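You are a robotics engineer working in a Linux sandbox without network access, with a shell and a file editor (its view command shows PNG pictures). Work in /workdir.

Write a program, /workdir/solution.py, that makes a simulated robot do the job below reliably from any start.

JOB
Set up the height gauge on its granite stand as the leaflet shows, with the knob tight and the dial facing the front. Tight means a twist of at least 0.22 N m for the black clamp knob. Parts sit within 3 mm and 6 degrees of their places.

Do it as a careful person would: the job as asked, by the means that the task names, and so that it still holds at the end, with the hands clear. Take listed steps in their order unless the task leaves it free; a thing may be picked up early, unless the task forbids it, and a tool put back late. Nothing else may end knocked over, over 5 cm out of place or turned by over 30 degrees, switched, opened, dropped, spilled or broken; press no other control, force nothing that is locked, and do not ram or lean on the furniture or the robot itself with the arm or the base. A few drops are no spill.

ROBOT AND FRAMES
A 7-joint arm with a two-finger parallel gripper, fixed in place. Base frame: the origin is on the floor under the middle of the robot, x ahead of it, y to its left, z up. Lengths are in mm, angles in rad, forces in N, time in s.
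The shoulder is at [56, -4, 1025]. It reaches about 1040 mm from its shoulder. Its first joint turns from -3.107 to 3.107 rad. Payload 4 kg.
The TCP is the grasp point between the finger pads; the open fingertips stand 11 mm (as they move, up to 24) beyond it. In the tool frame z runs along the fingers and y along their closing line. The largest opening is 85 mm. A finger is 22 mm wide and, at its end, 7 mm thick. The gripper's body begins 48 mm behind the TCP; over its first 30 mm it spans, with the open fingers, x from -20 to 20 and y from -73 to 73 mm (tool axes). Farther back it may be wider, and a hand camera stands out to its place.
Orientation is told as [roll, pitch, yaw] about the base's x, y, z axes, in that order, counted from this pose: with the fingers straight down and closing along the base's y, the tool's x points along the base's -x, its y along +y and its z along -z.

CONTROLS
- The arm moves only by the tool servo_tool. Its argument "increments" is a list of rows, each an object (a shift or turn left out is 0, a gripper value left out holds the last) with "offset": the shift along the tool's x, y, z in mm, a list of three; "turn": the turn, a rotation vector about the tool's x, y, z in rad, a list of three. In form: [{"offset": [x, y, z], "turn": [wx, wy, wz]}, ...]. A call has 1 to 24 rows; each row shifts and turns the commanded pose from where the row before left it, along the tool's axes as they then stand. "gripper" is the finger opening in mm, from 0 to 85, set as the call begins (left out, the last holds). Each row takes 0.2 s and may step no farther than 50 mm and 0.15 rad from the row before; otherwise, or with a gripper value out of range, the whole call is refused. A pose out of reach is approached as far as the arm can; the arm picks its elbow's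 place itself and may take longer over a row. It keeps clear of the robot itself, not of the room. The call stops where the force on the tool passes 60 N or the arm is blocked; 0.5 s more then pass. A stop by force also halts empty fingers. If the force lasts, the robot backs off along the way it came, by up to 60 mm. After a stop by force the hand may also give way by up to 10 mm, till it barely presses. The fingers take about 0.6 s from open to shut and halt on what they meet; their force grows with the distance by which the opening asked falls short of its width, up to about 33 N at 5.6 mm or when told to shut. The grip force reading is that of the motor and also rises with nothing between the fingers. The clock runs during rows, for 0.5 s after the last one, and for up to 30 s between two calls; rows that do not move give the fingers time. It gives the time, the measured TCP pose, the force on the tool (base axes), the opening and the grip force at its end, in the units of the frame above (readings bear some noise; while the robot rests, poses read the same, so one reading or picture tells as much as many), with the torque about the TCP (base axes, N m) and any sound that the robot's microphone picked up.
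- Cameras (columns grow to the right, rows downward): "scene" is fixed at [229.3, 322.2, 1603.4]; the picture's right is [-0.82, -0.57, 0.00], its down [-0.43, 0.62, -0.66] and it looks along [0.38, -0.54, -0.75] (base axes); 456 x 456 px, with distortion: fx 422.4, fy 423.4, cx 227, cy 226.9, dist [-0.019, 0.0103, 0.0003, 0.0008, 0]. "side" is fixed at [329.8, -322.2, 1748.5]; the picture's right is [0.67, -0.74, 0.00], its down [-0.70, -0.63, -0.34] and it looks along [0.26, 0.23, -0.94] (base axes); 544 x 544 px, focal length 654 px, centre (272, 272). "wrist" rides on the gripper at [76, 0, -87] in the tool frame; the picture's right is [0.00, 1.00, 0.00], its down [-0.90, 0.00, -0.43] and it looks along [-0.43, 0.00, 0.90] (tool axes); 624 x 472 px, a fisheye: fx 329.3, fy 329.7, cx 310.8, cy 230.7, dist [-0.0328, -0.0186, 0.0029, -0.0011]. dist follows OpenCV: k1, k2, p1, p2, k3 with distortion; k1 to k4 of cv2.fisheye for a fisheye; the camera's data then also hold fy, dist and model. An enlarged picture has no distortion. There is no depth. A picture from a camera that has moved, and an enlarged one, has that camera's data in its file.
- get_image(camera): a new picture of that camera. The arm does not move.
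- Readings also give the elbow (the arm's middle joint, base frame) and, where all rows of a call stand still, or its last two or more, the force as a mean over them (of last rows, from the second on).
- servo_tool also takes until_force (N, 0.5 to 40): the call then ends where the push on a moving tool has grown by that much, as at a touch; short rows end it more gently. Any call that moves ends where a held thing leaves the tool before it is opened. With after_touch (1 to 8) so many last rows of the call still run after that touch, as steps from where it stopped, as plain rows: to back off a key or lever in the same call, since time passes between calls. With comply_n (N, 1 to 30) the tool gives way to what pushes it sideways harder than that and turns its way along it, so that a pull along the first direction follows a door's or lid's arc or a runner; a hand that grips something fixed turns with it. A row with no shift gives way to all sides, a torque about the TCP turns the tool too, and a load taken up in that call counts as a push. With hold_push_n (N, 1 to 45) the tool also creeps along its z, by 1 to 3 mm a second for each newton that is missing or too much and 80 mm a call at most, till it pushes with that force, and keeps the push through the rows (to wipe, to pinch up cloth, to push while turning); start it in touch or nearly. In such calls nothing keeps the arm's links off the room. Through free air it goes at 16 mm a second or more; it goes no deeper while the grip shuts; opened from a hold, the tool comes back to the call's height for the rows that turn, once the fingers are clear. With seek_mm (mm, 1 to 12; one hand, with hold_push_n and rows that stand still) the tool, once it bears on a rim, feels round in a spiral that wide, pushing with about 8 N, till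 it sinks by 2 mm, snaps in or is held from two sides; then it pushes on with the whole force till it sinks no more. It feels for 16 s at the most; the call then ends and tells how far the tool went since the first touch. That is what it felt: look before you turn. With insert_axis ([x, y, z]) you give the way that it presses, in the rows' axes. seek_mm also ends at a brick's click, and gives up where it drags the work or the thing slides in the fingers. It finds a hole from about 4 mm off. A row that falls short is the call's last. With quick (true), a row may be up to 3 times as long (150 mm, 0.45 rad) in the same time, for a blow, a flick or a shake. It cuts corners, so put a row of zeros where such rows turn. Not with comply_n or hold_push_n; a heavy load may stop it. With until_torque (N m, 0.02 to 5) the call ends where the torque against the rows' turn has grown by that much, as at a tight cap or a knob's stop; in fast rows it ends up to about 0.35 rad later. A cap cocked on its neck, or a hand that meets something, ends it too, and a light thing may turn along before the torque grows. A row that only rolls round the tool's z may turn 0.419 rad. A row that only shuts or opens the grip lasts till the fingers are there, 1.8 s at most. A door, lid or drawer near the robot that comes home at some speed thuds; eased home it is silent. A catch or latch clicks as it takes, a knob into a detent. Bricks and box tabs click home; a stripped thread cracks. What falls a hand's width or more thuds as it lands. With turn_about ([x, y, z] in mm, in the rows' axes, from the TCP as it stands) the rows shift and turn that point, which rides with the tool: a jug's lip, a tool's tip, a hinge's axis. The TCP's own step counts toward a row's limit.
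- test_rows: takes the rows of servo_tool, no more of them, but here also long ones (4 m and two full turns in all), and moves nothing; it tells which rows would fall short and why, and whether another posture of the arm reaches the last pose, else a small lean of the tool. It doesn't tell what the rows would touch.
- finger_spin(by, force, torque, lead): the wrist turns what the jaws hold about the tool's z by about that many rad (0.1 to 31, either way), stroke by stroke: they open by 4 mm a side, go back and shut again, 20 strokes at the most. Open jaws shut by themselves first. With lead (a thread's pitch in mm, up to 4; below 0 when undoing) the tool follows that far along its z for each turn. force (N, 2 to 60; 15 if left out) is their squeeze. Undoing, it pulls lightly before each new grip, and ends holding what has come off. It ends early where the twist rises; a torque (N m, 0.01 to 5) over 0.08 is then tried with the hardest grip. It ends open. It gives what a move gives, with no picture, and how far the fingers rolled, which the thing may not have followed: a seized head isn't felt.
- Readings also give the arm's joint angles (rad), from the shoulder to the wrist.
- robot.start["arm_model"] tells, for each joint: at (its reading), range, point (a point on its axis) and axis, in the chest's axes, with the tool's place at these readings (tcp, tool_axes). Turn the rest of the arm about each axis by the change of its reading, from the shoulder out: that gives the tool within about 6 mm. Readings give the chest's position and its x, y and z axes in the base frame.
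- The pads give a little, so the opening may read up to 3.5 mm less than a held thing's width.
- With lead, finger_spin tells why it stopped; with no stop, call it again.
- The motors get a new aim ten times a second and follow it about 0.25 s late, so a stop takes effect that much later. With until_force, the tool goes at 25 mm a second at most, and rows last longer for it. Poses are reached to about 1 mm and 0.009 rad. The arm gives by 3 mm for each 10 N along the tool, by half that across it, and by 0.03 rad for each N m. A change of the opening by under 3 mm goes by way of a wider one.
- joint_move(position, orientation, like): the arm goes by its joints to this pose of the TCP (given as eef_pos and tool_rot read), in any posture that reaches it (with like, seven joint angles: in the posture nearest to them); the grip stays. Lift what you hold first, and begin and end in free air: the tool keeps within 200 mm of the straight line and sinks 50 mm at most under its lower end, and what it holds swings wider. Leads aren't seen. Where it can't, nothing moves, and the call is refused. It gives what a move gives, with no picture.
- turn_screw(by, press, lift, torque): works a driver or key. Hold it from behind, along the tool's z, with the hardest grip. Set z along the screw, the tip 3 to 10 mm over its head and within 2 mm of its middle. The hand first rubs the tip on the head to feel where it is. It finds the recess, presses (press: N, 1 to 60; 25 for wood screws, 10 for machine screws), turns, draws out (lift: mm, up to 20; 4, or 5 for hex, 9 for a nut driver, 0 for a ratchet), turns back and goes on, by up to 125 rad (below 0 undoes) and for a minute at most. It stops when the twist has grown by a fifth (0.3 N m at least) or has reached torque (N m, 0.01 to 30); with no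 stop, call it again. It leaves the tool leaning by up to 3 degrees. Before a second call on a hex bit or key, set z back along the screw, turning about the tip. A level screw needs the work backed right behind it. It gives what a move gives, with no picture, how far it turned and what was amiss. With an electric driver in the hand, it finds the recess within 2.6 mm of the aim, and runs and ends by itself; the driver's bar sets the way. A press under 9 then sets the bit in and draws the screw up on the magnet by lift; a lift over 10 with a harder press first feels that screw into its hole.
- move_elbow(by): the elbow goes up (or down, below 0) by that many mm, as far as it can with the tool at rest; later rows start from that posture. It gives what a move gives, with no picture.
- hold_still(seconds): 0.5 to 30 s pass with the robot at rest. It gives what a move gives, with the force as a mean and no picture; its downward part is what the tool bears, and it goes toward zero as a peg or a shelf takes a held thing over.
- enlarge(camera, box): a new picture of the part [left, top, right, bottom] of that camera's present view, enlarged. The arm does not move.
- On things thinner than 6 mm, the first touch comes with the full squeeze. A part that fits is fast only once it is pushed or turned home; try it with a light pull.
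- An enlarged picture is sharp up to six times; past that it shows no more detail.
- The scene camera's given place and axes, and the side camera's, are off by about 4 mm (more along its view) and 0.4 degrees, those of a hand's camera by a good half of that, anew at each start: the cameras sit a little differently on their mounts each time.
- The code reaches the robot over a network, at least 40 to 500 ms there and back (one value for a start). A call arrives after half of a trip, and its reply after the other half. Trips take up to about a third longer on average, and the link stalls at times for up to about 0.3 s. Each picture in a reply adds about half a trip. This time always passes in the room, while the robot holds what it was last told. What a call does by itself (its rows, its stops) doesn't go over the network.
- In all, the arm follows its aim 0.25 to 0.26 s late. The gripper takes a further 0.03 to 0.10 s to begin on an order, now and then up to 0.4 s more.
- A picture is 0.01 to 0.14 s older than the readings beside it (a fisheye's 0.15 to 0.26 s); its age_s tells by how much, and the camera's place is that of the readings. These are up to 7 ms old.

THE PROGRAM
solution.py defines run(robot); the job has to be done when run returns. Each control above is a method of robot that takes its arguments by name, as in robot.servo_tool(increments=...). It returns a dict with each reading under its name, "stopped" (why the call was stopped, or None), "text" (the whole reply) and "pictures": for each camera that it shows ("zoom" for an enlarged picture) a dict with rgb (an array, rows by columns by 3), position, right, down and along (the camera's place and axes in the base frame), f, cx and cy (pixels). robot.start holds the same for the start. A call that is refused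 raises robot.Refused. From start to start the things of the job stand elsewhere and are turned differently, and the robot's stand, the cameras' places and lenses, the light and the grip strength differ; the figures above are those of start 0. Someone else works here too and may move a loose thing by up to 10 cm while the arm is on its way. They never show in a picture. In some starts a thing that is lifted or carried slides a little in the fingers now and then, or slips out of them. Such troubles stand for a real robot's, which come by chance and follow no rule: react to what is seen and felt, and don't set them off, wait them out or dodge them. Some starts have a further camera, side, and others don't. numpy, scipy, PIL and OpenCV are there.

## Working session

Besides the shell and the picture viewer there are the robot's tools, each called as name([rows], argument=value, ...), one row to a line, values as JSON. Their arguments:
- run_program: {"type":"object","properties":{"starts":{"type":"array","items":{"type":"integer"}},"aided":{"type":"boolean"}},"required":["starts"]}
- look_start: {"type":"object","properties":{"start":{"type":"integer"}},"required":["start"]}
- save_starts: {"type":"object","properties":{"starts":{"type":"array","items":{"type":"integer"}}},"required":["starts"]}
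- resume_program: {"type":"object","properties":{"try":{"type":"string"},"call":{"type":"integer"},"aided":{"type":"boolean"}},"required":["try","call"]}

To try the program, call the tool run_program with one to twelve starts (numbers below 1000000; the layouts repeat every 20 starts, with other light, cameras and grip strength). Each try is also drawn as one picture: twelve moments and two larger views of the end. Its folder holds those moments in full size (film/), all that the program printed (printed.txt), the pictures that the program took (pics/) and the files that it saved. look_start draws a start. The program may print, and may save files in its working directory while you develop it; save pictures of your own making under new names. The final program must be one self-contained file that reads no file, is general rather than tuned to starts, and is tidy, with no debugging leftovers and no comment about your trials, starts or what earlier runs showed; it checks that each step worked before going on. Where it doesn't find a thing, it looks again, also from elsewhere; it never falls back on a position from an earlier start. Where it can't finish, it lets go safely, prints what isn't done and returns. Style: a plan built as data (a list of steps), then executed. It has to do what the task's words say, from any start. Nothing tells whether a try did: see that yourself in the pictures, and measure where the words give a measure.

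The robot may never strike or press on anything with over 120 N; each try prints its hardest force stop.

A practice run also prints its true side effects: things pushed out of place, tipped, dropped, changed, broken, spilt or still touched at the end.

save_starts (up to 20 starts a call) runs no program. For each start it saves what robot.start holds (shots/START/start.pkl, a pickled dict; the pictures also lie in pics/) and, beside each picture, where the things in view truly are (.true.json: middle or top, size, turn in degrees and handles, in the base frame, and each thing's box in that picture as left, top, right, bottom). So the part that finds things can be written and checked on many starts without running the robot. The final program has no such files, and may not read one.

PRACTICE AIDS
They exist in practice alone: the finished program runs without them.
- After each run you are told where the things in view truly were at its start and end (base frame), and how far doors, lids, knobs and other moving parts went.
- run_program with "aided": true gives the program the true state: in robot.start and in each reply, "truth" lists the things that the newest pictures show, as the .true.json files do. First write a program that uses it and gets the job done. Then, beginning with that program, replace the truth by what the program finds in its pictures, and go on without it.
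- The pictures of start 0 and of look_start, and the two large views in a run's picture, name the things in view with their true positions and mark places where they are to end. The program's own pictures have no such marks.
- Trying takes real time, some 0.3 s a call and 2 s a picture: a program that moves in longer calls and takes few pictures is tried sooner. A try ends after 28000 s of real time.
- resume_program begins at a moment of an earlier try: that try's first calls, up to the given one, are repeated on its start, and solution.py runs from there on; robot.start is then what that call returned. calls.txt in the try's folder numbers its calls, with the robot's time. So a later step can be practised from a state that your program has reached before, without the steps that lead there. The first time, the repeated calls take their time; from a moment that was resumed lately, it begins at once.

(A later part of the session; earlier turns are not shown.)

```bash
cd /workdir; ls -R . | head -80; wc -l src/*.py dev/*.py
```

```text
.:
dev
pics
runs
shots
solution.py
src
start0

./dev:
base0.py
base1.py
hand14.pkl
m1.py
m2.py
m3.py
meas.py
mont.py
t1.py
v1.py

./pics:
a.png
b.png
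m_anvil.png
m_arm.png
m_dial.png
m_knob.png
m_scene0.png
m_scene1.png
m_side0.png
m_side1.png
m_sleeve.png

./runs:
002_start16
003_start0
004_start1
005_start14
006_start5
007_start20
007_start21
007_start22
007_start23
007_start24
007_start25
007_start26
007_start27
007_start28
007_start29
007_start32

./runs/002_start16:
calls.txt
film
film.png
pics
printed.txt
solution.py

./runs/002_start16/film:
00_0s.png
01_0s.png
02_0s.png
03_0s.png
04_0s.png
05_0s.png
06_4s.png
07_4s.png
08_4s.png
09_4s.png
10_4s.png
11_4s.png

./runs/002_start16/pics:
000_scene.json
000_scene.png
000_side.json
000_side.png
  171 src/a_geometry.py
  139 src/b_things.py
  303 src/c_vision.py
   50 dev/base0.py
   98 dev/base1.py
   20 dev/m1.py
   39 dev/m2.py
   17 dev/m3.py
   65 dev/meas.py
   14 dev/mont.py
   30 dev/t1.py
   10 dev/v1.py
  956 total
```

```bash
cd /workdir; cat src/a_geometry.py src/b_things.py
```

```text
"""Sets up the height gauge on its granite stand, in the order of the leaflet.

The parts are found with the hand camera: coarsely by their colours, finely by
fitting their edges.  Grips and paths are chosen against a simple model of the
hand, the arm's reach and the things on the bench.  Lengths are in mm, angles
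in rad; a pose is a 4 x 4 matrix in the robot's base frame.
"""
import itertools

import cv2
import numpy as np
from scipy.spatial.transform import Rotation

PI = np.pi
X, Y, UP = np.eye(3)
HERE = np.eye(4)


# ---------------------------------------------------------------- geometry

def unit(v):
    return v / np.maximum(np.linalg.norm(v, axis=-1, keepdims=True), 1e-12)


def wrap(angle):
    return (angle + PI) % (2 * PI) - PI


def frame(origin=(0, 0, 0), axes=HERE[:3, :3]):
    pose = np.eye(4)
    pose[:3, :3], pose[:3, 3] = axes, origin
    return pose


def shift(x=0.0, y=0.0, z=0.0):
    return frame((x, y, z))


def turn(vector, about=(0, 0, 0)):
    """A turn by a rotation vector about a point."""
    axes = Rotation.from_rotvec(vector).as_matrix()
    return frame(about - axes @ about, axes)


def inverse(pose):
    return frame(-pose[:3, :3].T @ pose[:3, 3], pose[:3, :3].T)


def place(pose, points):
    return points @ pose[:3, :3].T + pose[:3, 3]


def rotation_vector(pose):
    return Rotation.from_matrix(pose[:3, :3]).as_rotvec()


def twist(six):
    """The pose made of a shift and a rotation vector."""
    return frame(six[:3]) @ turn(six[3:])


def apart(a, b):
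    """The distance and the angle between two poses."""
    step = inverse(a) @ b
    return np.linalg.norm(step[:3, 3]), np.linalg.norm(rotation_vector(step))


def swing(a, b):
    """The shortest rotation vector that takes direction a to direction b."""
    axis = np.cross(a, b)
    return unit(axis) * np.arctan2(np.linalg.norm(axis), a @ b)


def ramp(value, low, high):
    return np.clip((value - low) / (high - low), 0, 1)


class Solid:
    """A box, or a cylinder along the z of its own frame."""

    def __init__(self, pose, half, is_round, paint=None):
        self.pose, self.half = pose, np.asarray(half, float)
        self.is_round, self.paint = is_round, paint

    def moved(self, pose):
        return Solid(pose @ self.pose, self.half, self.is_round, self.paint)

    def local(self, points):
        return (points - self.pose[:3, 3]) @ self.pose[:3, :3]

    def distance(self, points):
        """The signed distance of points from the surface."""
        p = self.local(points)
        if self.is_round:
            over = np.c_[np.hypot(p[:, 0], p[:, 1]), np.abs(p[:, 2])] - self.half[1:]
        else:
            over = np.abs(p) - self.half
        return np.linalg.norm(np.maximum(over, 0), axis=1) + np.minimum(over.max(1), 0)

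    def depth(self, eye, rays, shrink=0.0):
        """How far unit rays from the eye go till they meet it; infinite where they miss."""
        start, rays = self.local(eye), rays @ self.pose[:3, :3]
        rays = np.where(np.abs(rays) < 1e-9, 1e-9, rays)
        half = np.maximum(self.half - shrink, 1e-3)
        a, b = (-half - start) / rays, (half - start) / rays
        near, far = np.minimum(a, b).max(1), np.maximum(a, b).min(1)
        if self.is_round:
            square = (rays[:, :2] ** 2).sum(1)
            middle = -(rays[:, :2] @ start[:2]) / square
            chord = middle ** 2 - (start[:2] @ start[:2] - half[0] ** 2) / square
            root = np.sqrt(np.maximum(chord, 0))
            near = np.maximum(near, middle - root)
            far = np.where(chord > 0, np.minimum(far, middle + root), -np.inf)
        return np.where((near < far) & (near > 0), near, np.inf)

    def skin(self, spacing):
        """Points spread over the surface."""
        ticks = [np.linspace(-h, h, int(np.ceil(2 * h / spacing)) + 1) for h in self.half]
        grid = np.stack(np.meshgrid(*ticks), -1).reshape(-1, 3)
        grid = grid[(np.abs(grid) > self.half - 1e-6).any(1)]
        if self.is_round:
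            grid[:, :2] = unit(grid[:, :2]) * np.abs(grid[:, :2]).max(1, keepdims=True)
        return place(self.pose, grid)

    def outline(self, eye):
        """The two lines along which the eye sees a cylinder end."""
        across = self.local(eye) * [1, 1, 0]
        radius, length = self.half[1:]
        near = min(radius / max(np.linalg.norm(across), 1e-6), 0.99)
        curves = []
        for side in (-1, 1):
            foot = radius * (near * unit(across)
                             + side * np.sqrt(1 - near ** 2) * np.cross(UP, unit(across)))
            curves.append(line(foot - UP * length * 0.85, foot + UP * length * 0.85, self.pose))
        return curves


def box(xs, ys, zs, paint=None):
    spans = np.array([xs, ys, zs], float)
    return Solid(frame(spans.mean(1)), np.ptp(spans, axis=1) / 2, False, paint)


def rod(radius, z0, z1, paint=None, at=HERE):
    return Solid(at @ shift(z=(z0 + z1) / 2), (radius, radius, abs(z1 - z0) / 2), True, paint)


def line(a, b, at=HERE, spacing=2.5):
    """A curve is an array of rows: point, tangent, and which side is the brighter (or 0)."""
    a, b = place(at, np.array([a, b], float))
    count = max(2, int(np.linalg.norm(b - a) / spacing))
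    steps = (np.arange(count)[:, None] + 0.5) / count
    return np.c_[a + steps * (b - a), np.tile(unit(b - a), (count, 1)), np.zeros(count)]


def arc(radius, z, at=HERE, span=(0, 2 * PI), bright=0, spacing=2.0):
    """bright is 1 where the inside of the arc is the brighter side, -1 for the outside."""
    count = max(4, int(max(radius, 6) * (span[1] - span[0]) / spacing))
    angles = span[0] + (span[1] - span[0]) * (np.arange(count) + 0.5) / count
    out = np.c_[np.cos(angles), np.sin(angles), np.zeros(count)]
    return np.c_[place(at, radius * out + UP * z), np.cross(UP, out) @ at[:3, :3].T,
                 np.full(count, bright)]


def box_edges(xs, ys, zs, corner, spacing=2.5):
    """The level edges of a box whose upright edges are rounded."""
    curves = []
    for z in zs:
        curves += [line((xs[0] + corner, y, z), (xs[1] - corner, y, z), spacing=spacing) for y in ys]
        curves += [line((x, ys[0] + corner, z), (x, ys[1] - corner, z), spacing=spacing) for x in xs]
    return curves


# ---------------------------------------------------------------- the things

class Thing:
    """The shape of a thing, in its own frame.

    solids stand for its bulk, marks are holes and patches on them, curves are
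    its edges, and the cylinders in outlined show an outline too.  rests are the
    ways it can lie, each as (turn, height of the origin, number of headings
    that look different); paints are the colours to look for.
    """

    def __init__(self, name, solids, curves, rests, paints, marks=(), outlined=()):
        self.name, self.solids, self.marks = name, solids, list(marks)
        self.curves, self.outlined = np.vstack(curves), [solids[i] for i in outlined]
        self.paints = paints
        self.skin = np.vstack([solid.skin(5) for solid in solids])
        self.middle = (self.skin.min(0) + self.skin.max(0)) / 2
        self.radius = np.linalg.norm(self.skin - self.middle, axis=1).max()
        self.rests = []
        for vector, headings, *height in rests:
            pose = turn(np.array(vector, float))
            lift = height[0] if height else -place(pose, self.skin)[:, 2].min()
            self.rests.append((shift(z=lift) @ pose, headings))

    def at(self, pose):
        return [solid.moved(pose) for solid in self.solids]

    def centre(self, pose):
        return place(pose, self.middle)

    def edges(self, pose, eye):
        """Points, tangents and bright sides of the edges that the thing itself leaves in sight."""
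        eye = place(inverse(pose), eye)
        curves = np.vstack([self.curves] + [c for s in self.outlined for c in s.outline(eye)])
        curves = curves[in_sight(curves[:, :3], eye, self.solids)]
        return place(pose, curves[:, :3]), curves[:, 3:6] @ pose[:3, :3].T, curves[:, 6]


def in_sight(points, eye, solids, shrink=0.7):
    reach = np.linalg.norm(points - eye, axis=1)
    rays = (points - eye) / reach[:, None]
    seen = np.ones(len(points), bool)
    for solid in solids:
        seen &= solid.depth(eye, rays, shrink) > reach
    return seen


def round_rests(lean):
    """A mushroom stands on its stalk, on its head or on its rim, or leans on stalk and rim."""
    return [(UP * 0, 1), (Y * PI, 1), (Y * PI / 2, 24), (Y * lean, 24)]


SOCKET, COLUMN, DIAL_HOLE = shift(y=-30), shift(y=36), shift(y=-66)
D_ARC = (PI - 0.6, 2 * PI + 0.6)
FACING = turn(X * PI / 2)  # z points out of the dial's face

STAND = Thing(
    "granite stand",
    [box((-75, 75), (-65, 65), (0, 36), "stone"), rod(10, 36, 168, at=COLUMN), rod(4, 168, 182, at=COLUMN)],
    box_edges((-75.1, 75.1), (-65.1, 65.1), [36], 6, spacing=5)
    + [arc(16.15, 36.3, SOCKET, bright=1), arc(12.45, 36.3, SOCKET, bright=-1),
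       arc(9.95, 168.1, COLUMN, D_ARC, spacing=1), arc(3, 181.8, COLUMN, spacing=1.5)],
    rests=[(UP * 0, 36)], paints=["stone"],
    marks=[rod(16, 35, 36.2, "brass", SOCKET), rod(12.5, 35, 36.4, "dark", SOCKET)])

ANVIL = Thing(
    "round anvil",
    [rod(21, 10, 24), rod(12, 0, 10)],
    [arc(20.6, 23.9), arc(21, 10.2), arc(11.4, 0)]
    + [arc(radius + side * 0.42, 24, bright=-side, spacing=3) for radius in (6, 11, 16) for side in (-1, 1)],
    rests=round_rests(0.73), paints=["steel"], outlined=[0, 1],
    marks=[rod(20.6, 9.9, 24.1, "steel"), rod(11.4, -0.1, 1, "steel")])

SLEEVE = Thing(
    "brass sleeve",
    [rod(16, 0, 108, "brass")],
    [arc(radius, z, spacing=1.5) for radius in (15.75, 11.7) for z in (0, 108)],
    rests=[(UP * 0, 1), (Y * PI / 2, 36)], paints=["brass"], outlined=[0],
    marks=[rod(11, -0.1, 108.1)])

ARM = Thing(
    "blue arm",
    [box((-17, 17), (-82, 19), (0, 24), "blue")],
    box_edges((-17.05, 17.05), (-81.9, 19), [0.2, 23.8], 8)
    + [curve for z in (0, 24) for curve in
       (arc(10.55, z, span=D_ARC, spacing=1), line((-6, 7.5, z), (6, 7.5, z), spacing=1),
        arc(4.4, z, DIAL_HOLE, spacing=1.2))],
    rests=[(UP * 0, 36), (Y * PI / 2, 36)], paints=["blue"],
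    marks=[rod(9.5, -0.1, 24.1, "hole", shift(y=-1)), rod(4.4, -0.1, 24.1, "hole", DIAL_HOLE)])

KNOB = Thing(
    "black knob",
    [rod(17, 5.7, 19, "dark"), rod(14.5, 19, 22, "dark"), rod(11, 0, 5.7, "dark")],
    [arc(14.55, 21.9), arc(16.95, 19), arc(17, 5.8), arc(11, 0)],
    rests=round_rests(0.76), paints=["dark"], outlined=[0])

DIAL = Thing(
    "dial gauge",
    [rod(28, 3.4, 9.5, "dark", FACING), rod(26, -9, 3.4, "steel", FACING), rod(3.5, 25, 35.3),
     rod(7, -31, -25), rod(4, -57, -31), rod(2, -71, -57)],
    [arc(27.85, 9.4, FACING), arc(27.85, 3.4, FACING), arc(26.1, -8.2, FACING), arc(25, -9, FACING),
     arc(24.7, 8.9, FACING, bright=1), arc(3.4, 35.2, spacing=1.2), line((-2, 0, -71), (2, 0, -71), spacing=1)],
    rests=[(UP * 0, 36, 79), (X * PI / 2, 36), (-X * PI / 2, 36), (Y * 0.92, 36), (-Y * 0.92, 36)],
    paints=["steel"], outlined=[0, 1, 2, 3, 4, 5],
    marks=[rod(24.6, 9, 9.6, "steel", FACING), rod(3, -70, -26, "shiny")])

HOLDER = Thing(
    "gauge holder",
    [box((-35, 35), (-30, 30), (0, 48), "wood")],
    box_edges((-35, 35), (-30, 30), [0.3, 47.8], 6),
    rests=[(UP * 0, 36)], paints=["wood"], marks=[rod(12, 47, 48.1)])

TILE = Thing(
    "anvil holder",
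    [box((-28, 28), (-28, 28), (0, 14), "steel")],
    box_edges((-27.7, 27.7), (-27.7, 27.7), [13.8], 6),
    rests=[(UP * 0, 24)], paints=["steel"], marks=[rod(13, 13, 14.1)])


def fingertip(opening):
    """How far the fingertips stand beyond the TCP."""
    return np.sqrt(57.15 ** 2 - (opening / 2 - 5.5) ** 2) - 33


def finger_solids(opening):
    """The fingers and the palm, in the tool's frame."""
    tip, inner = fingertip(opening), opening / 2
    solids = [box((-20, 20), (-42, 42), (-98, -46))]
    for side in (-1, 1):
        for x, y0, y1, z0, z1 in ((11, 0, 7, -8, 0), (11, 0, 13.5, -40, -6), (18, 1, 31, -52, -34)):
            solids.append(box((-x, x), (side * (inner + y0), side * (inner + y1)), (tip + z0, tip + z1)))
        solids.append(box((-20, 20), (side * max(0.6 * inner + 3, 8), side * (60 + 0.3 * inner)), (-90, tip - 50)))
    return solids


WRIST_SOLIDS = [rod(39, -265, -97), rod(52, -360, -265), box((-56, -30), (-17, 17), (-115, -78)),
                box((35, 96), (-14, 14), (-122, -82)), box((30, 75), (-47, 47), (-166, -138))]
```

```bash
cd /workdir; cat src/c_vision.py; cat dev/t1.py
```

```text
# ---------------------------------------------------------------- seeing

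class Lens:
    """What is learnt about the hand camera: its mounting error and how it shows the mat."""

    def __init__(self):
        self.mount = HERE
        self.mat = None


class View:
    """One picture of the hand camera, with the solids of the hand that stand in it."""

    def __init__(self, picture, lens, hand):
        self.picture, self.lens, self.hand = picture, lens, hand
        self.rgb = np.asarray(picture["rgb"], np.float32)
        self.smooth = cv2.GaussianBlur(self.rgb, (0, 0), 1.0)
        u, _, vt = np.linalg.svd(np.c_[picture["right"], picture["down"], picture["along"]])
        self.given = frame(picture["position"], u @ vt)

    @property
    def pose(self):
        return self.given @ self.lens.mount

    @property
    def eye(self):
        return self.pose[:3, 3]

    def pixel_size(self, point):
        return np.linalg.norm(point - self.eye) / self.picture["f"]

    def project(self, points):
        return project(self.picture, place(inverse(self.pose), points))

    def sample(self, image, points):
        pixels = self.project(points).astype(np.float32)
        return cv2.remap(image, pixels[..., 0], pixels[..., 1], cv2.INTER_LINEAR,
                         borderMode=cv2.BORDER_REPLICATE)

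    def shows(self, points, others=()):
        """Which points are inside the picture and hidden neither by the hand nor by others."""
        pixels = self.project(points)
        inside = ((pixels > 3) & (pixels < np.array(self.rgb.shape[1::-1]) - 4)).all(1)
        return (inside & in_sight(points, self.eye, self.hand, -1.0)
                & in_sight(points, self.eye, others, 0.3))

    def paints(self, grid, blur):
        """How well each point of a grid, seen with a blur in mm, fits each paint."""
        sigma = blur / self.pixel_size(grid.mean((0, 1)))
        colours = np.log(self.sample(cv2.GaussianBlur(self.rgb, (0, 0), sigma), grid) + 6)
        shown = self.shows(grid.reshape(-1, 3)).reshape(grid.shape[:2])
        return paints_of(colours - self.lens.mat, shown), shown


def project(camera, points):
    """The pixels of points that are given in the camera's own frame."""
    flat = points[..., :2] / np.maximum(points[..., 2:], 1e-3)
    if camera.get("model") == "fisheye":
        off = np.linalg.norm(points[..., :2], axis=-1, keepdims=True)
        angle = np.arctan2(off, points[..., 2:])
        bent = angle * np.polyval([*camera["dist"][::-1], 1], np.minimum(angle, 1.2) ** 2)
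        flat = points[..., :2] * bent / np.maximum(off, 1e-9)
    return flat * [camera["f"], camera.get("fy", camera["f"])] + [camera["cx"], camera["cy"]]


def paints_of(colours, shown):
    """Sorts log colours, taken relative to the green mat, into the paints of the things."""
    red, blue = colours[..., 0] - colours[..., 1], colours[..., 2] - colours[..., 1]
    mat = 1 - ramp(np.hypot(red, blue * 0.7), 0.07, 0.13)
    on_mat = shown & (mat > 0.5)
    light = colours[..., 1] - (np.median(colours[..., 1][on_mat]) if on_mat.sum() > 200 else 0)
    grey = ramp(red, 0.07, 0.13) * ramp(red - blue, 0.42, 0.3) * ramp(blue - red, 0.3, 0.2) * ramp(blue, -0.12, -0.04)
    warm = ramp(red, 0.08, 0.16) * ramp(blue, -0.08, -0.2)
    woody = ramp(red + 0.25 * blue, 0.33, 0.41)
    dark = np.maximum(grey * ramp(light, -0.25, -0.5), ramp(light, -0.9, -1.2) * (1 - warm))
    steel = np.maximum(grey * ramp(light, -0.3, -0.05), ramp(light, 0.35, 0.5) * (1 - warm))
    found = {"mat": mat, "dark": dark, "steel": steel, "shiny": np.maximum(grey, steel),
             "stone": grey * ramp(light, 0.35, 0.15), "paper": steel * ramp(light, 0.2, 0.35),
             "blue": ramp(blue - red, 0.3, 0.5) * ramp(blue, 0.2, 0.35), "hole": ramp(light, -0.45, -0.8),
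             "brass": warm * (1 - woody), "wood": warm * woody}
    return {name: value.astype(np.float32) for name, value in found.items()}


def plane_grid(centre, u, v, reach, pitch):
    ticks = np.arange(-int(reach / pitch), int(reach / pitch) + 1) * pitch
    return centre + ticks[None, :, None] * u + ticks[:, None, None] * v


def stencils(thing, pose, eye, grid, rim):
    """Masks of where each paint of the thing would show on a grid, and of a rim around it."""
    rays = unit(grid.reshape(-1, 3) - eye)
    solids = thing.solids + thing.marks
    depths = np.array([solid.moved(pose).depth(eye, rays) for solid in solids])
    front = np.where(np.isfinite(depths.min(0)), depths.argmin(0), -1).reshape(grid.shape[:2])
    masks = {paint: np.isin(front, [i for i, s in enumerate(solids) if s.paint == paint])
             for paint in {solid.paint for solid in solids} - {None}}
    gap = cv2.distanceTransform((front < 0).astype(np.uint8), cv2.DIST_L2, 3)
    masks["rim"] = (gap > 1) & (gap < 1 + rim)
    return {paint: mask for paint, mask in masks.items() if mask.sum() > 3}


def match_colours(thing, view, spot, floor, leeway=35):
    """Poses of the thing, resting at the floor's height near a spot, ranked by their colours."""
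    eye, pitch = view.eye, max(1.0, thing.radius / 32)
    along = unit(spot - eye)
    u = unit(np.cross(view.pose[:3, 1], along))
    v = np.cross(along, u)
    size = 1.2 * thing.radius + 6
    wide, grid = (plane_grid(spot, u, v, size + extra, pitch) for extra in (leeway, 0))
    paints, shown = view.paints(wide, pitch / 2)
    paints["rim"] = 0.5 * paints["mat"] + 0.5 * (1 - paints[thing.paints[0]])
    paints = {name: np.where(shown, value, np.float32(0.45)) for name, value in paints.items()}

    def on_ray(pose, point):
        centre = thing.centre(pose)
        return frame(eye + (point - eye) * (centre[2] - eye[2]) / (point[2] - eye[2]) - centre) @ pose

    ranked = []
    for rest, headings in thing.rests:
        for heading in np.arange(headings) * 2 * PI / headings:
            pose = on_ray(shift(z=floor) @ turn(UP * heading) @ rest, spot)
            masks = stencils(thing, pose, eye, grid, 3.5)
            weights = {paint: mask.sum() ** 0.35 for paint, mask in masks.items()}
            score = sum(weights[paint] * cv2.matchTemplate(paints[paint], np.float32(mask / mask.sum()), cv2.TM_CCORR)
                        for paint, mask in masks.items()) / sum(weights.values())
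            _, best, _, (column, row) = cv2.minMaxLoc(score)
            ranked.append((best, on_ray(pose, wide[row + len(grid) // 2, column + len(grid) // 2])))
    return sorted(ranked, key=lambda entry: -entry[0])


def edge_gaps(view, thing, pose, window, others):
    """For the thing's edge points in sight: their normals, how far off the picture has
    an edge along these, and whether it has one within the window."""
    points, tangents, bright = thing.edges(pose, view.eye)
    normals = np.cross(tangents, unit(points - view.eye))
    keep = view.shows(points, others) & (np.linalg.norm(normals, axis=1) > 0.2)
    points, normals, bright = points[keep], unit(normals[keep]), bright[keep]
    if not len(points):
        return points, normals, np.zeros(0), np.zeros(0, bool)
    step = max(view.pixel_size(points.mean(0)) * 0.7, window / 25)
    offsets = np.arange(-int(window / step) - 3, int(window / step) + 4) * step
    profile = view.sample(view.smooth, points[:, None] + normals[:, None] * offsets[:, None])
    change = profile[:, 2:] - profile[:, :-2]
    slope = np.linalg.norm(change, axis=2) * (change.sum(2) * bright[:, None] >= 0)
    before, here, after = slope[:, :-2], slope[:, 1:-1], slope[:, 2:]
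    offsets = offsets[2:-2]
    peaks = np.sqrt(here) * ((here >= before) & (here > after)) * np.exp(-(offsets / window) ** 2)
    pick = np.arange(len(points)), peaks.argmax(1)
    a, b, c = before[pick], here[pick], after[pick]
    gaps = offsets[pick[1]] + step * np.clip(0.5 * (a - c) / np.minimum(a - 2 * b + c, -1e-6), -0.5, 0.5)
    return points, normals, gaps, (peaks[pick] > 0) & (b > 5)


def edge_quality(views, thing, pose, others=(), tolerance=0.45):
    """The share of the edge points in sight that lie on an edge of the picture."""
    found = [edge_gaps(view, thing, pose, 1.2, others)[2:] for view in views]
    hits = np.concatenate([seen & (np.abs(gaps) < tolerance) for gaps, seen in found])
    return hits.sum() / max(len(hits), 40)


def leverage(points, normals, axes):
    """How far points move along their normals with shifts and turns about some axes."""
    return np.c_[normals @ axes[:3, :3], np.cross(points - axes[:3, 3], normals) @ axes[:3, :3]]


def fit_edges(views, thing, pose, axes, play, others=(), windows=(3, 2, 1.5, 1, 0.7, 0.6), mount_play=None):
    """Moves the pose till the thing's edges lie on those of the pictures.

    play tells how freely it shifts along and turns about the given axes.  With
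    mount_play the camera's mounting is corrected too.
    """
    lens = views[0].lens
    play = np.r_[play, mount_play] if mount_play else np.array(play)
    gone = np.zeros(len(play))
    for window in windows:
        rows, gaps = [], []
        for view in views:
            points, normals, gap, seen = edge_gaps(view, thing, pose, window, others)
            both = np.c_[leverage(points, normals, axes), -leverage(points, normals, view.pose)]
            rows.append(both[seen, :len(play)])
            gaps.append(gap[seen])
        rows, gaps = np.vstack(rows), np.concatenate(gaps)
        step = np.zeros(len(play))
        for scale in (0.6, 0.4, 0.3, 0.25, 0.25):
            weighted = rows.T * 6 / (1 + ((gaps - rows @ step) / (scale * window)) ** 2) ** 2
            step = np.linalg.solve(weighted @ rows + np.diag(play ** -2.0), weighted @ gaps - gone / play ** 2)
        gone += step
        pose = axes @ twist(step[:6]) @ inverse(axes) @ pose
        if mount_play:
            lens.mount = lens.mount @ twist(step[6:])
    return pose


def rank_by_edges(view, thing, pose, axes, twists, blur, others=()):
    """Ranks shifted and turned copies of a pose by how well their edges run along the picture's."""
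    points, tangents, _ = thing.edges(pose, view.eye)
    keep = np.flatnonzero(view.shows(points, others))
    if len(keep) < 10:
        return [pose]
    keep = keep[::len(keep) // 150 + 1]
    points, tangents = points[keep], tangents[keep]
    gx, gy = (cv2.Sobel(view.smooth, -1, *order, scale=0.25) for order in ((1, 0), (0, 1)))
    xx, yy, xy = (gx * gx).sum(2), (gy * gy).sum(2), (gx * gy).sum(2)
    field = np.dstack([yy - xx, -2 * xy]) / (xx + yy + 60)[..., None]
    field = cv2.GaussianBlur(field, (0, 0), blur / view.pixel_size(points.mean(0)))
    run = unit(view.project(points + tangents * 0.1) - view.project(points))
    doubled = np.c_[run[:, 0] ** 2 - run[:, 1] ** 2, 2 * run[:, 0] * run[:, 1]]
    turns = Rotation.from_rotvec(twists[:, 3:]).as_matrix()
    moved = place(inverse(axes), points) @ turns.transpose(0, 2, 1) + twists[:, None, :3]
    scores = (view.sample(field, place(axes, moved)) * doubled).sum((1, 2))
    ranked, size = [], np.r_[[1] * 3, [thing.radius / 2] * 3]
    for _ in range(4):
        best = twists[scores.argmax()]
        ranked.append(axes @ twist(best) @ inverse(axes) @ pose)
        scores[np.linalg.norm((twists - best) * size, axis=1) < 3 * blur] = -np.inf
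    return ranked


def twist_grid(*spans):
    """All combinations of six (reach, count) spans."""
    return np.array(list(itertools.product(*[np.linspace(-reach, reach, count) for reach, count in spans])))


FIXED = (0, 1)
ON_FLOOR = (20, 20, 0.3, 0.002, 0.002, 0.5)
LOOSE = (20, 20, 2, 0.1, 0.1, 0.5)


def recognise(thing, view, spot, floor, others=()):
    """The best resting pose of the thing near a spot, and how well it fits (0 to 1)."""
    best, tried = (0, None), []
    ranked = match_colours(thing, view, spot, floor)
    for colour_fit, pose in ranked:
        if colour_fit < max(0.55, ranked[0][0] - 0.15) or len(tried) == 6:
            break
        if any(apart(pose, other)[1] < 0.3 for other in tried):
            continue
        tried.append(pose)
        axes = frame(thing.centre(pose))
        twists = twist_grid((4, 9), (4, 9), FIXED, FIXED, FIXED, (0.12, 9))
        pose = rank_by_edges(view, thing, pose, axes, twists, 0.7, others)[0]
        pose = fit_edges([view], thing, pose, axes, LOOSE, others, (2, 2, 1.5, 1.5, 1, 1, 0.7))
        fit = colour_fit * edge_quality([view], thing, pose, others)
        if fit > best[0]:
            best = fit, pose
    return best


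class Overview:
    """A whole picture, laid flat on the bench."""

    PITCH = 3.0

    def __init__(self, view, bench):
        self.view = view
        self.grid = plane_grid(np.array([600.0, 0, bench]), X, Y, 660, self.PITCH)[:, 90:-90]
        if view.lens.mat is None:
            view.lens.mat = self.mat_colour()
        self.paints, self.shown = view.paints(self.grid, 1.0)
        self.boards = self.find_boards()

    def mat_colour(self):
        middle = self.grid[120:-120, 70:-90]
        shown = self.view.shows(middle.reshape(-1, 3))
        return np.median(np.log(self.view.sample(self.view.smooth, middle).reshape(-1, 3)[shown] + 6), 0)

    def find_boards(self):
        """The lower edges of the leaflets that stand at the back, each as its two ends."""
        paper = cv2.morphologyEx(np.uint8(self.paints["paper"] > 0.5), cv2.MORPH_CLOSE, np.ones((3, 3)))
        count, labels, stats, _ = cv2.connectedComponentsWithStats(paper)
        boards = []
        for label in range(1, count):
            rows = np.flatnonzero((labels == label).any(1))
            foot = self.grid[rows, (labels == label)[rows].argmax(1)]
            if len(rows) * self.PITCH < 150 or np.median(foot[:, 0]) < 550:
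                continue
            ends = foot[np.array(list(itertools.combinations(range(0, len(foot), 6), 2)))]
            normals = np.cross(unit(ends[:, 1] - ends[:, 0]), UP)
            on_line = np.abs(((foot - ends[:, :1]) * normals[:, None]).sum(2)) < self.PITCH
            edge = foot[on_line[(on_line.sum(1) * (normals[:, 0] > 0.8)).argmax()]]
            if len(edge) * self.PITCH > 120:
                slope = np.polyfit(edge[:, 1], edge[:, 0], 1)
                boards.append(np.array([[np.polyval(slope, y), y, edge[0, 2]] for y in edge[[0, -1], 1]]))
        return boards

    def spots(self, thing, count=5):
        """Places on the mat where a patch of the thing's paint and size stands out."""
        size = min(np.ptp(thing.skin, axis=0)[:2].mean(), 100) / self.PITCH
        paint = self.paints[thing.paints[0]] * self.shown
        score = cv2.GaussianBlur(paint, (0, 0), size / 4) - 0.7 * cv2.GaussianBlur(paint, (0, 0), size / 1.5)
        score *= cv2.GaussianBlur(self.paints["mat"] * self.shown, (0, 0), size / 2 + 6) > 0.2
        for a, b in self.boards:
            along, behind = (self.grid - a) @ unit(b - a), (self.grid - a) @ np.cross(unit(b - a), UP)
            score[(behind > 25) & (along > -30) & (along < np.linalg.norm(b - a) + 30)] = 0
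        slant = unit(self.view.eye - self.grid)[..., 2]
        score *= slant > 0.75
        spots = []
        while len(spots) < count and score.max() > 0.08:
            spots.append(self.grid[np.unravel_index(score.argmax(), score.shape)])
            score[np.linalg.norm(self.grid - spots[-1], axis=2) < max(35, thing.radius * 0.7)] = 0
        return spots

import pickle,sys,time,glob
exec(''.join(open(f'/workdir/src/{n}.py').read() for n in ('a_geometry','b_things','c_vision')))
from PIL import Image
np.set_printoptions(suppress=True,linewidth=200,precision=2)
N={'granite gauge stand':STAND,'round anvil':ANVIL,'blue gauge arm':ARM,'black clamp knob':KNOB,'dial gauge':DIAL,'brass height sleeve':SLEEVE,'gauge holder':HOLDER,'anvil holder':TILE}
def mk(l,lens,w=85): return View(l['z'],lens,[s.moved(frame(l['p'],l['R'])) for s in finger_solids(w)])
def draw(view,thing,pose,others=(),im=None):
    im=np.array(view.picture['rgb']).copy() if im is None else im
    pts,n,g,seen=edge_gaps(view,thing,pose,1.2,others)
    for p,ok in zip(view.project(pts),seen&(np.abs(g)<.45)): cv2.circle(im,(int(p[0]*16),int(p[1]*16)),22,(0,255,0) if ok else (255,0,0),-1,cv2.LINE_AA,4)
    return im
if __name__=='__main__':
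  for s in map(int,sys.argv[1:]):
    log=pickle.load(open(f'/workdir/runs/007_start{s}/log.pkl','rb')); lens=Lens()
    T=log[2]['T']; t0=time.time()
    O=[Overview(mk(l,lens),740) for l in log[:3]]
    print(s,'mat',np.exp(lens.mat),'leaflet',T.get('leaflet',{}).get('centre'),T.get('leaflet',{}).get('yaw'),[np.round(b[:,:2]).tolist() for o in O for b in o.boards])
    for n,th in N.items():
        if n not in T: continue
        out=[]
        for o in O:
            sp=o.spots(th); c=np.array(T[n]['centre']); 
            out.append(' '.join(('*' if np.linalg.norm(np.cross(unit(p-o.view.eye),th.centre(HERE)*0+c-o.view.eye))<(70 if th is STAND else 35) else '')+'%.2f'%match_colours(th,o.view,p,740)[0][0] for p in sp))
        r=''
        for l in log[3:]:
            if l['tag']==n:
                v=mk(l,lens); c=np.array(l['T'][n]['centre']); f,pose=recognise(th,v,c+[8,-9,0],740)
                if pose is not None: r='fit %.2f %s dyaw %.1f tilt %.1f'%(f,th.centre(pose)-c,np.degrees(wrap(np.arctan2(pose[1,0],pose[0,0])-np.radians(l['T'][n]['yaw']))),np.degrees(np.arccos(min(1,pose[2,2]))))
        print('  %-10s'%n[-10:],' | '.join(out),'>>',r)
    print('  time',round(time.time()-t0,1))
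```

```bash
cd /workdir; cat dev/base1.py; cat solution.py | tail -80
```

```text
import numpy as np, cv2, pickle, time
from scipy.spatial.transform import Rotation as Rot
np.set_printoptions(suppress=True,linewidth=200,precision=3)
R0=np.diag([-1.,1,-1])
def rot_of(rpy): return Rot.from_euler('xyz',rpy).as_matrix()@R0
def rv(v): return Rot.from_rotvec(v).as_matrix()
def att(yaw,tilt=(0,0)): return rv([tilt[0],tilt[1],0])@rv([0,0,yaw])@R0
def split(R):
    z=-R[:,2]; ax=np.cross([0,0,1.],z); n=np.linalg.norm(ax)
    t=ax/max(n,1e-9)*np.arctan2(n,z[2])
    M=rv(-t)@R@R0
    return np.arctan2(M[1,0],M[0,0]),t[:2]
def az(p): return np.arctan2(p[1],p[0]-60)
def unwrap(yaw,p): return (yaw-az(p))%(2*np.pi)+az(p)
class A:
    def __init__(s,robot):
        s.robot=robot; s.take(robot.start); s.log=[]; s.sync()
    def sync(s): s.cp=s.p.copy(); s.cR=s.R.copy()
    def take(s,r):
        s.r=r
        if 'truth' in r:
            s.T=getattr(s,'T',{}); s.T.update({t['name']:t for t in r['truth']})
        if 'eef_pos' in r: s.p=np.array(r['eef_pos'],float); s.R=rot_of(r['tool_rot']); s.st=r; s.q=np.array(r['joint angles'])
        return r
    def rows(s,p,R,step=40,turn=.13):
        p=np.array(p,float)
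        y0,t0=split(s.cR); y1,t1=split(R)
        guess=az(s.cp)+np.pi+s.q[6]
        y0=guess+(y0-guess+np.pi)%(2*np.pi)-np.pi
        y1=unwrap(y1,p) if abs((y1-y0+np.pi)%(2*np.pi)-np.pi)>.3 else y0+(y1-y0+np.pi)%(2*np.pi)-np.pi
        n=max(1,int(np.ceil(max(np.linalg.norm(p-s.cp)/step,(abs(y1-y0)+np.linalg.norm(t1-t0))/turn))))
        out=[];Rc=s.cR
        for i in range(1,n+1):
            Rn=att(y0+(y1-y0)*i/n,t0+(t1-t0)*i/n)
            out.append({'offset':(Rc.T@(p-s.cp)/n).tolist(),'turn':Rot.from_matrix(Rc.T@Rn).as_rotvec().tolist()})
            Rc=Rn
        return out
    def go(s,p,R=None,step=40,turn=.13,v=True,**k):
        R=s.cR if R is None else R
        rows=s.rows(p,R,step,turn)
        for i in range(0,len(rows),24):
            s.take(s.robot.servo_tool(increments=rows[i:i+24],**k))
            if s.r['stopped']: break
        s.cp=np.array(p,float); s.cR=R
        e=s.p-p; w=Rot.from_matrix(s.R@R.T).as_rotvec()
        if v: print('go',np.round(p,1),'err',np.round(e,1),np.round(w,3),s.r['stopped'],s.r['clock'],'F',s.r['contact_force'],'w',s.r['gripper_width'],'q7',s.q[6])
        if s.r['stopped'] or np.linalg.norm(e)>4 or np.linalg.norm(w)>.03: s.sync()
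        return s.r
    def fine(s,p,R=None,tol=.5,n=5):
        R=s.cR if R is None else R
        s.go(p,R)
        for i in range(n):
            e=p-s.p; w=Rot.from_matrix(s.R.T@R).as_rotvec()
            if np.linalg.norm(e)<tol and np.linalg.norm(w)<.006: break
            s.take(s.robot.servo_tool(increments=[{'offset':(s.R.T@e*.7).tolist(),'turn':(w*.6).tolist()}]))
        print('   fine',i,np.round(s.p-p,1),np.round(Rot.from_matrix(s.R@R.T).as_rotvec(),3))
        s.cp=np.array(p,float); s.cR=R
    def grip(s,w):
        s.take(s.robot.servo_tool(increments=[{}]*4,gripper=w)); print('grip',w,s.r['gripper_width'],s.r['grasp_force'],s.r['contact_force'],s.r['wrist_torque'])
    def home(s,p=(420,0,1150),yaw=np.pi):
        s.go([s.p[0],s.p[1],1150],s.R)
        s.take(s.robot.joint_move(position=list(p),orientation=[0,0,yaw],like=[0,.2,0,1.4,0,1.5,yaw-np.pi])); s.sync()
        print(s.r['clock'],s.q,s.p)
    def still(s): s.take(s.robot.hold_still(seconds=.5))
    def wrist(s,tag=''):
        r=s.take(s.robot.get_image(camera='wrist')); c=r['pictures']['wrist']
        s.log.append(dict(z=c,p=s.p,R=s.R,tag=tag,T=dict(s.T) if hasattr(s,'T') else None,q=s.q)); return c
    def cam(s):
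        R=s.R
        return dict(s.robot.start['pictures']['wrist'],position=s.p+R@[76,0,-87],right=R@[0,1,0],down=R@[-.9036,0,-.4284],along=R@[-.4284,0,.9036])
    def zoom(s,P,mm,tag='',cam='wrist'):
        c=s.cam() if cam=='wrist' else s.robot.start['pictures'][cam]
        u,v=proj(c,P)[0]
        H,W=c['rgb'].shape[:2]
        half=min(mm*c['f']/np.linalg.norm(np.array(P)-c['position']),H/2-1)
        u=min(max(u,half),W-half); v=min(max(v,half),H-half)
        r=s.take(s.robot.enlarge(camera=cam,box=[int(u-half),int(v-half),int(u+half),int(v+half)]))
        z=r['pictures']['zoom']
        s.log.append(dict(z=z,p=s.p,R=s.R,P=P,tag=tag,cam=cam,T=dict(s.T) if hasattr(s,'T') else None,q=s.q))
        return z
    def view(s,P,dist,yaw,lean=0.):
        """camera looks at P from dist; lean tips the tool so that the camera looks more sideways"""
        R=att(yaw)@rv([0,-lean,0])
        al=R@[-.4284,0,.9036]
        al=R@(rv([0,.15,0])@[-.4284,0,.9036])
        s.go(np.array(P)-al*dist-R@[76,0,-87],R); s.still()
    def save(s): pickle.dump(s.log,open('log.pkl','wb'))
def proj(c,P):
    d=np.atleast_2d(np.array(P,float))-c['position']
    q=np.c_[d@c['right'],d@c['down'],d@c['along']]
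    x=q[:,:2]/q[:,2:]
    if c.get('model')=='fisheye':
        r=np.hypot(q[:,0],q[:,1]); t=np.arctan2(r,q[:,2]); k=c['dist']
        x=q[:,:2]*((t*(1+k[0]*t**2+k[1]*t**4+k[2]*t**6+k[3]*t**8))/np.maximum(r,1e-9))[:,None]
    elif c.get('model')=='radial':
        k=c['dist']; r2=(x**2).sum(1); g=1+k[0]*r2+k[1]*r2**2+k[4]*r2**3
        x=np.c_[x[:,0]*g+2*k[2]*x[:,0]*x[:,1]+k[3]*(r2+2*x[:,0]**2),x[:,1]*g+k[2]*(r2+2*x[:,1]**2)+2*k[3]*x[:,0]*x[:,1]]
    return x*[c['f'],c.get('fy',c['f'])]+[c['cx'],c['cy']]
        R=s.cR if R is None else R
        rows=s.rows(p,R,step,turn)
        for i in range(0,len(rows),24):
            s.take(s.robot.servo_tool(increments=rows[i:i+24],**k))
            if s.r['stopped']: break
        s.cp=np.array(p,float); s.cR=R
        e=s.p-p; w=Rot.from_matrix(s.R@R.T).as_rotvec()
        if v: print('go',np.round(p,1),'err',np.round(e,1),np.round(w,3),s.r['stopped'],s.r['clock'],'F',s.r['contact_force'],'w',s.r['gripper_width'],'q7',s.q[6])
        if s.r['stopped'] or np.linalg.norm(e)>4 or np.linalg.norm(w)>.03: s.sync()
        return s.r
    def fine(s,p,R=None,tol=.5,n=5):
        R=s.cR if R is None else R
        s.go(p,R)
        for i in range(n):
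            e=p-s.p; w=Rot.from_matrix(s.R.T@R).as_rotvec()
            if np.linalg.norm(e)<tol and np.linalg.norm(w)<.006: break
            s.take(s.robot.servo_tool(increments=[{'offset':(s.R.T@e*.7).tolist(),'turn':(w*.6).tolist()}]))
        print('   fine',i,np.round(s.p-p,1),np.round(Rot.from_matrix(s.R@R.T).as_rotvec(),3))
        s.cp=np.array(p,float); s.cR=R
    def grip(s,w):
        s.take(s.robot.servo_tool(increments=[{}]*4,gripper=w)); print('grip',w,s.r['gripper_width'],s.r['grasp_force'],s.r['contact_force'],s.r['wrist_torque'])
    def home(s,p=(420,0,1150),yaw=np.pi):
        s.go([s.p[0],s.p[1],1150],s.R)
        s.take(s.robot.joint_move(position=list(p),orientation=[0,0,yaw],like=[0,.2,0,1.4,0,1.5,yaw-np.pi])); s.sync()
        print(s.r['clock'],s.q,s.p)
    def still(s): s.take(s.robot.hold_still(seconds=.5))
    def wrist(s,tag=''):
        r=s.take(s.robot.get_image(camera='wrist')); c=r['pictures']['wrist']
        s.log.append(dict(z=c,p=s.p,R=s.R,tag=tag,T=dict(s.T) if hasattr(s,'T') else None,q=s.q)); return c
    def cam(s):
        R=s.R
        return dict(s.robot.start['pictures']['wrist'],position=s.p+R@[76,0,-87],right=R@[0,1,0],down=R@[-.9036,0,-.4284],along=R@[-.4284,0,.9036])
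    def zoom(s,P,mm,tag='',cam='wrist'):
        c=s.cam() if cam=='wrist' else s.robot.start['pictures'][cam]
        u,v=proj(c,P)[0]
        H,W=c['rgb'].shape[:2]
        half=min(mm*c['f']/np.linalg.norm(np.array(P)-c['position']),H/2-1)
        u=min(max(u,half),W-half); v=min(max(v,half),H-half)
        r=s.take(s.robot.enlarge(camera=cam,box=[int(u-half),int(v-half),int(u+half),int(v+half)]))
        z=r['pictures']['zoom']
        s.log.append(dict(z=z,p=s.p,R=s.R,P=P,tag=tag,cam=cam,T=dict(s.T) if hasattr(s,'T') else None,q=s.q))
        return z
    def view(s,P,dist,yaw,lean=0.):
        """camera looks at P from dist; lean tips the tool so that the camera looks more sideways"""
        R=att(yaw)@rv([0,-lean,0])
        al=R@[-.4284,0,.9036]
        al=R@(rv([0,.15,0])@[-.4284,0,.9036])
        s.go(np.array(P)-al*dist-R@[76,0,-87],R); s.still()
    def save(s): pickle.dump(s.log,open('log.pkl','wb'))
def proj(c,P):
    d=np.atleast_2d(np.array(P,float))-c['position']
    q=np.c_[d@c['right'],d@c['down'],d@c['along']]
    x=q[:,:2]/q[:,2:]
    if c.get('model')=='fisheye':
        r=np.hypot(q[:,0],q[:,1]); t=np.arctan2(r,q[:,2]); k=c['dist']
        x=q[:,:2]*((t*(1+k[0]*t**2+k[1]*t**4+k[2]*t**6+k[3]*t**8))/np.maximum(r,1e-9))[:,None]
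    elif c.get('model')=='radial':
        k=c['dist']; r2=(x**2).sum(1); g=1+k[0]*r2+k[1]*r2**2+k[4]*r2**3
        x=np.c_[x[:,0]*g+2*k[2]*x[:,0]*x[:,1]+k[3]*(r2+2*x[:,0]**2),x[:,1]*g+k[2]*(r2+2*x[:,1]**2)+2*k[3]*x[:,0]*x[:,1]]
    return x*[c['f'],c.get('fy',c['f'])]+[c['cx'],c['cy']]
def run(robot):
    a=A(robot)
    a.go([a.p[0],a.p[1],1120],a.R)
    a.take(robot.joint_move(position=[440,0,1120],orientation=[0,0,np.pi],like=[0,.2,0,1.4,0,1.5,0])); a.sync(); print(a.q)
    for y in (0,-220,220):
        a.go([440,y,1090],att(np.pi,(0,-.44))); a.still(); a.wrist('survey')
    T=dict(a.T)
    for n,mm,d in (('granite gauge stand',140,330),('round anvil',85,280),('blue gauge arm',85,280),('black clamp knob',85,280),('dial gauge',85,260),('brass height sleeve',85,280)):
        if n not in T: print('MISSING',n); continue
        P=np.array(T[n]['centre'],float); z=az(P); r=np.hypot(P[0]-60,P[1])
        lean=np.clip((r-330)/300,0,.5)
        R=att(np.pi+z,(np.sin(z)*lean,-np.cos(z)*lean))
        al=R@(rv([0,-.1,0])@[-.4284,0,.9036])
        p=P-al*d-R@[76,0,-87]
        if p[2]<1000: a.go([(a.p[0]+p[0])/2-30,(a.p[1]+p[1])/2,1020],R)
        a.go([p[0],p[1],max(p[2],1000)],R); a.go(p,R); a.still()
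        a.zoom(P,mm,n)
        if n=='dial gauge': a.zoom(P,62,'dial2')
        a.go([p[0],p[1],max(p[2],1000)],R)
    a.save()
```

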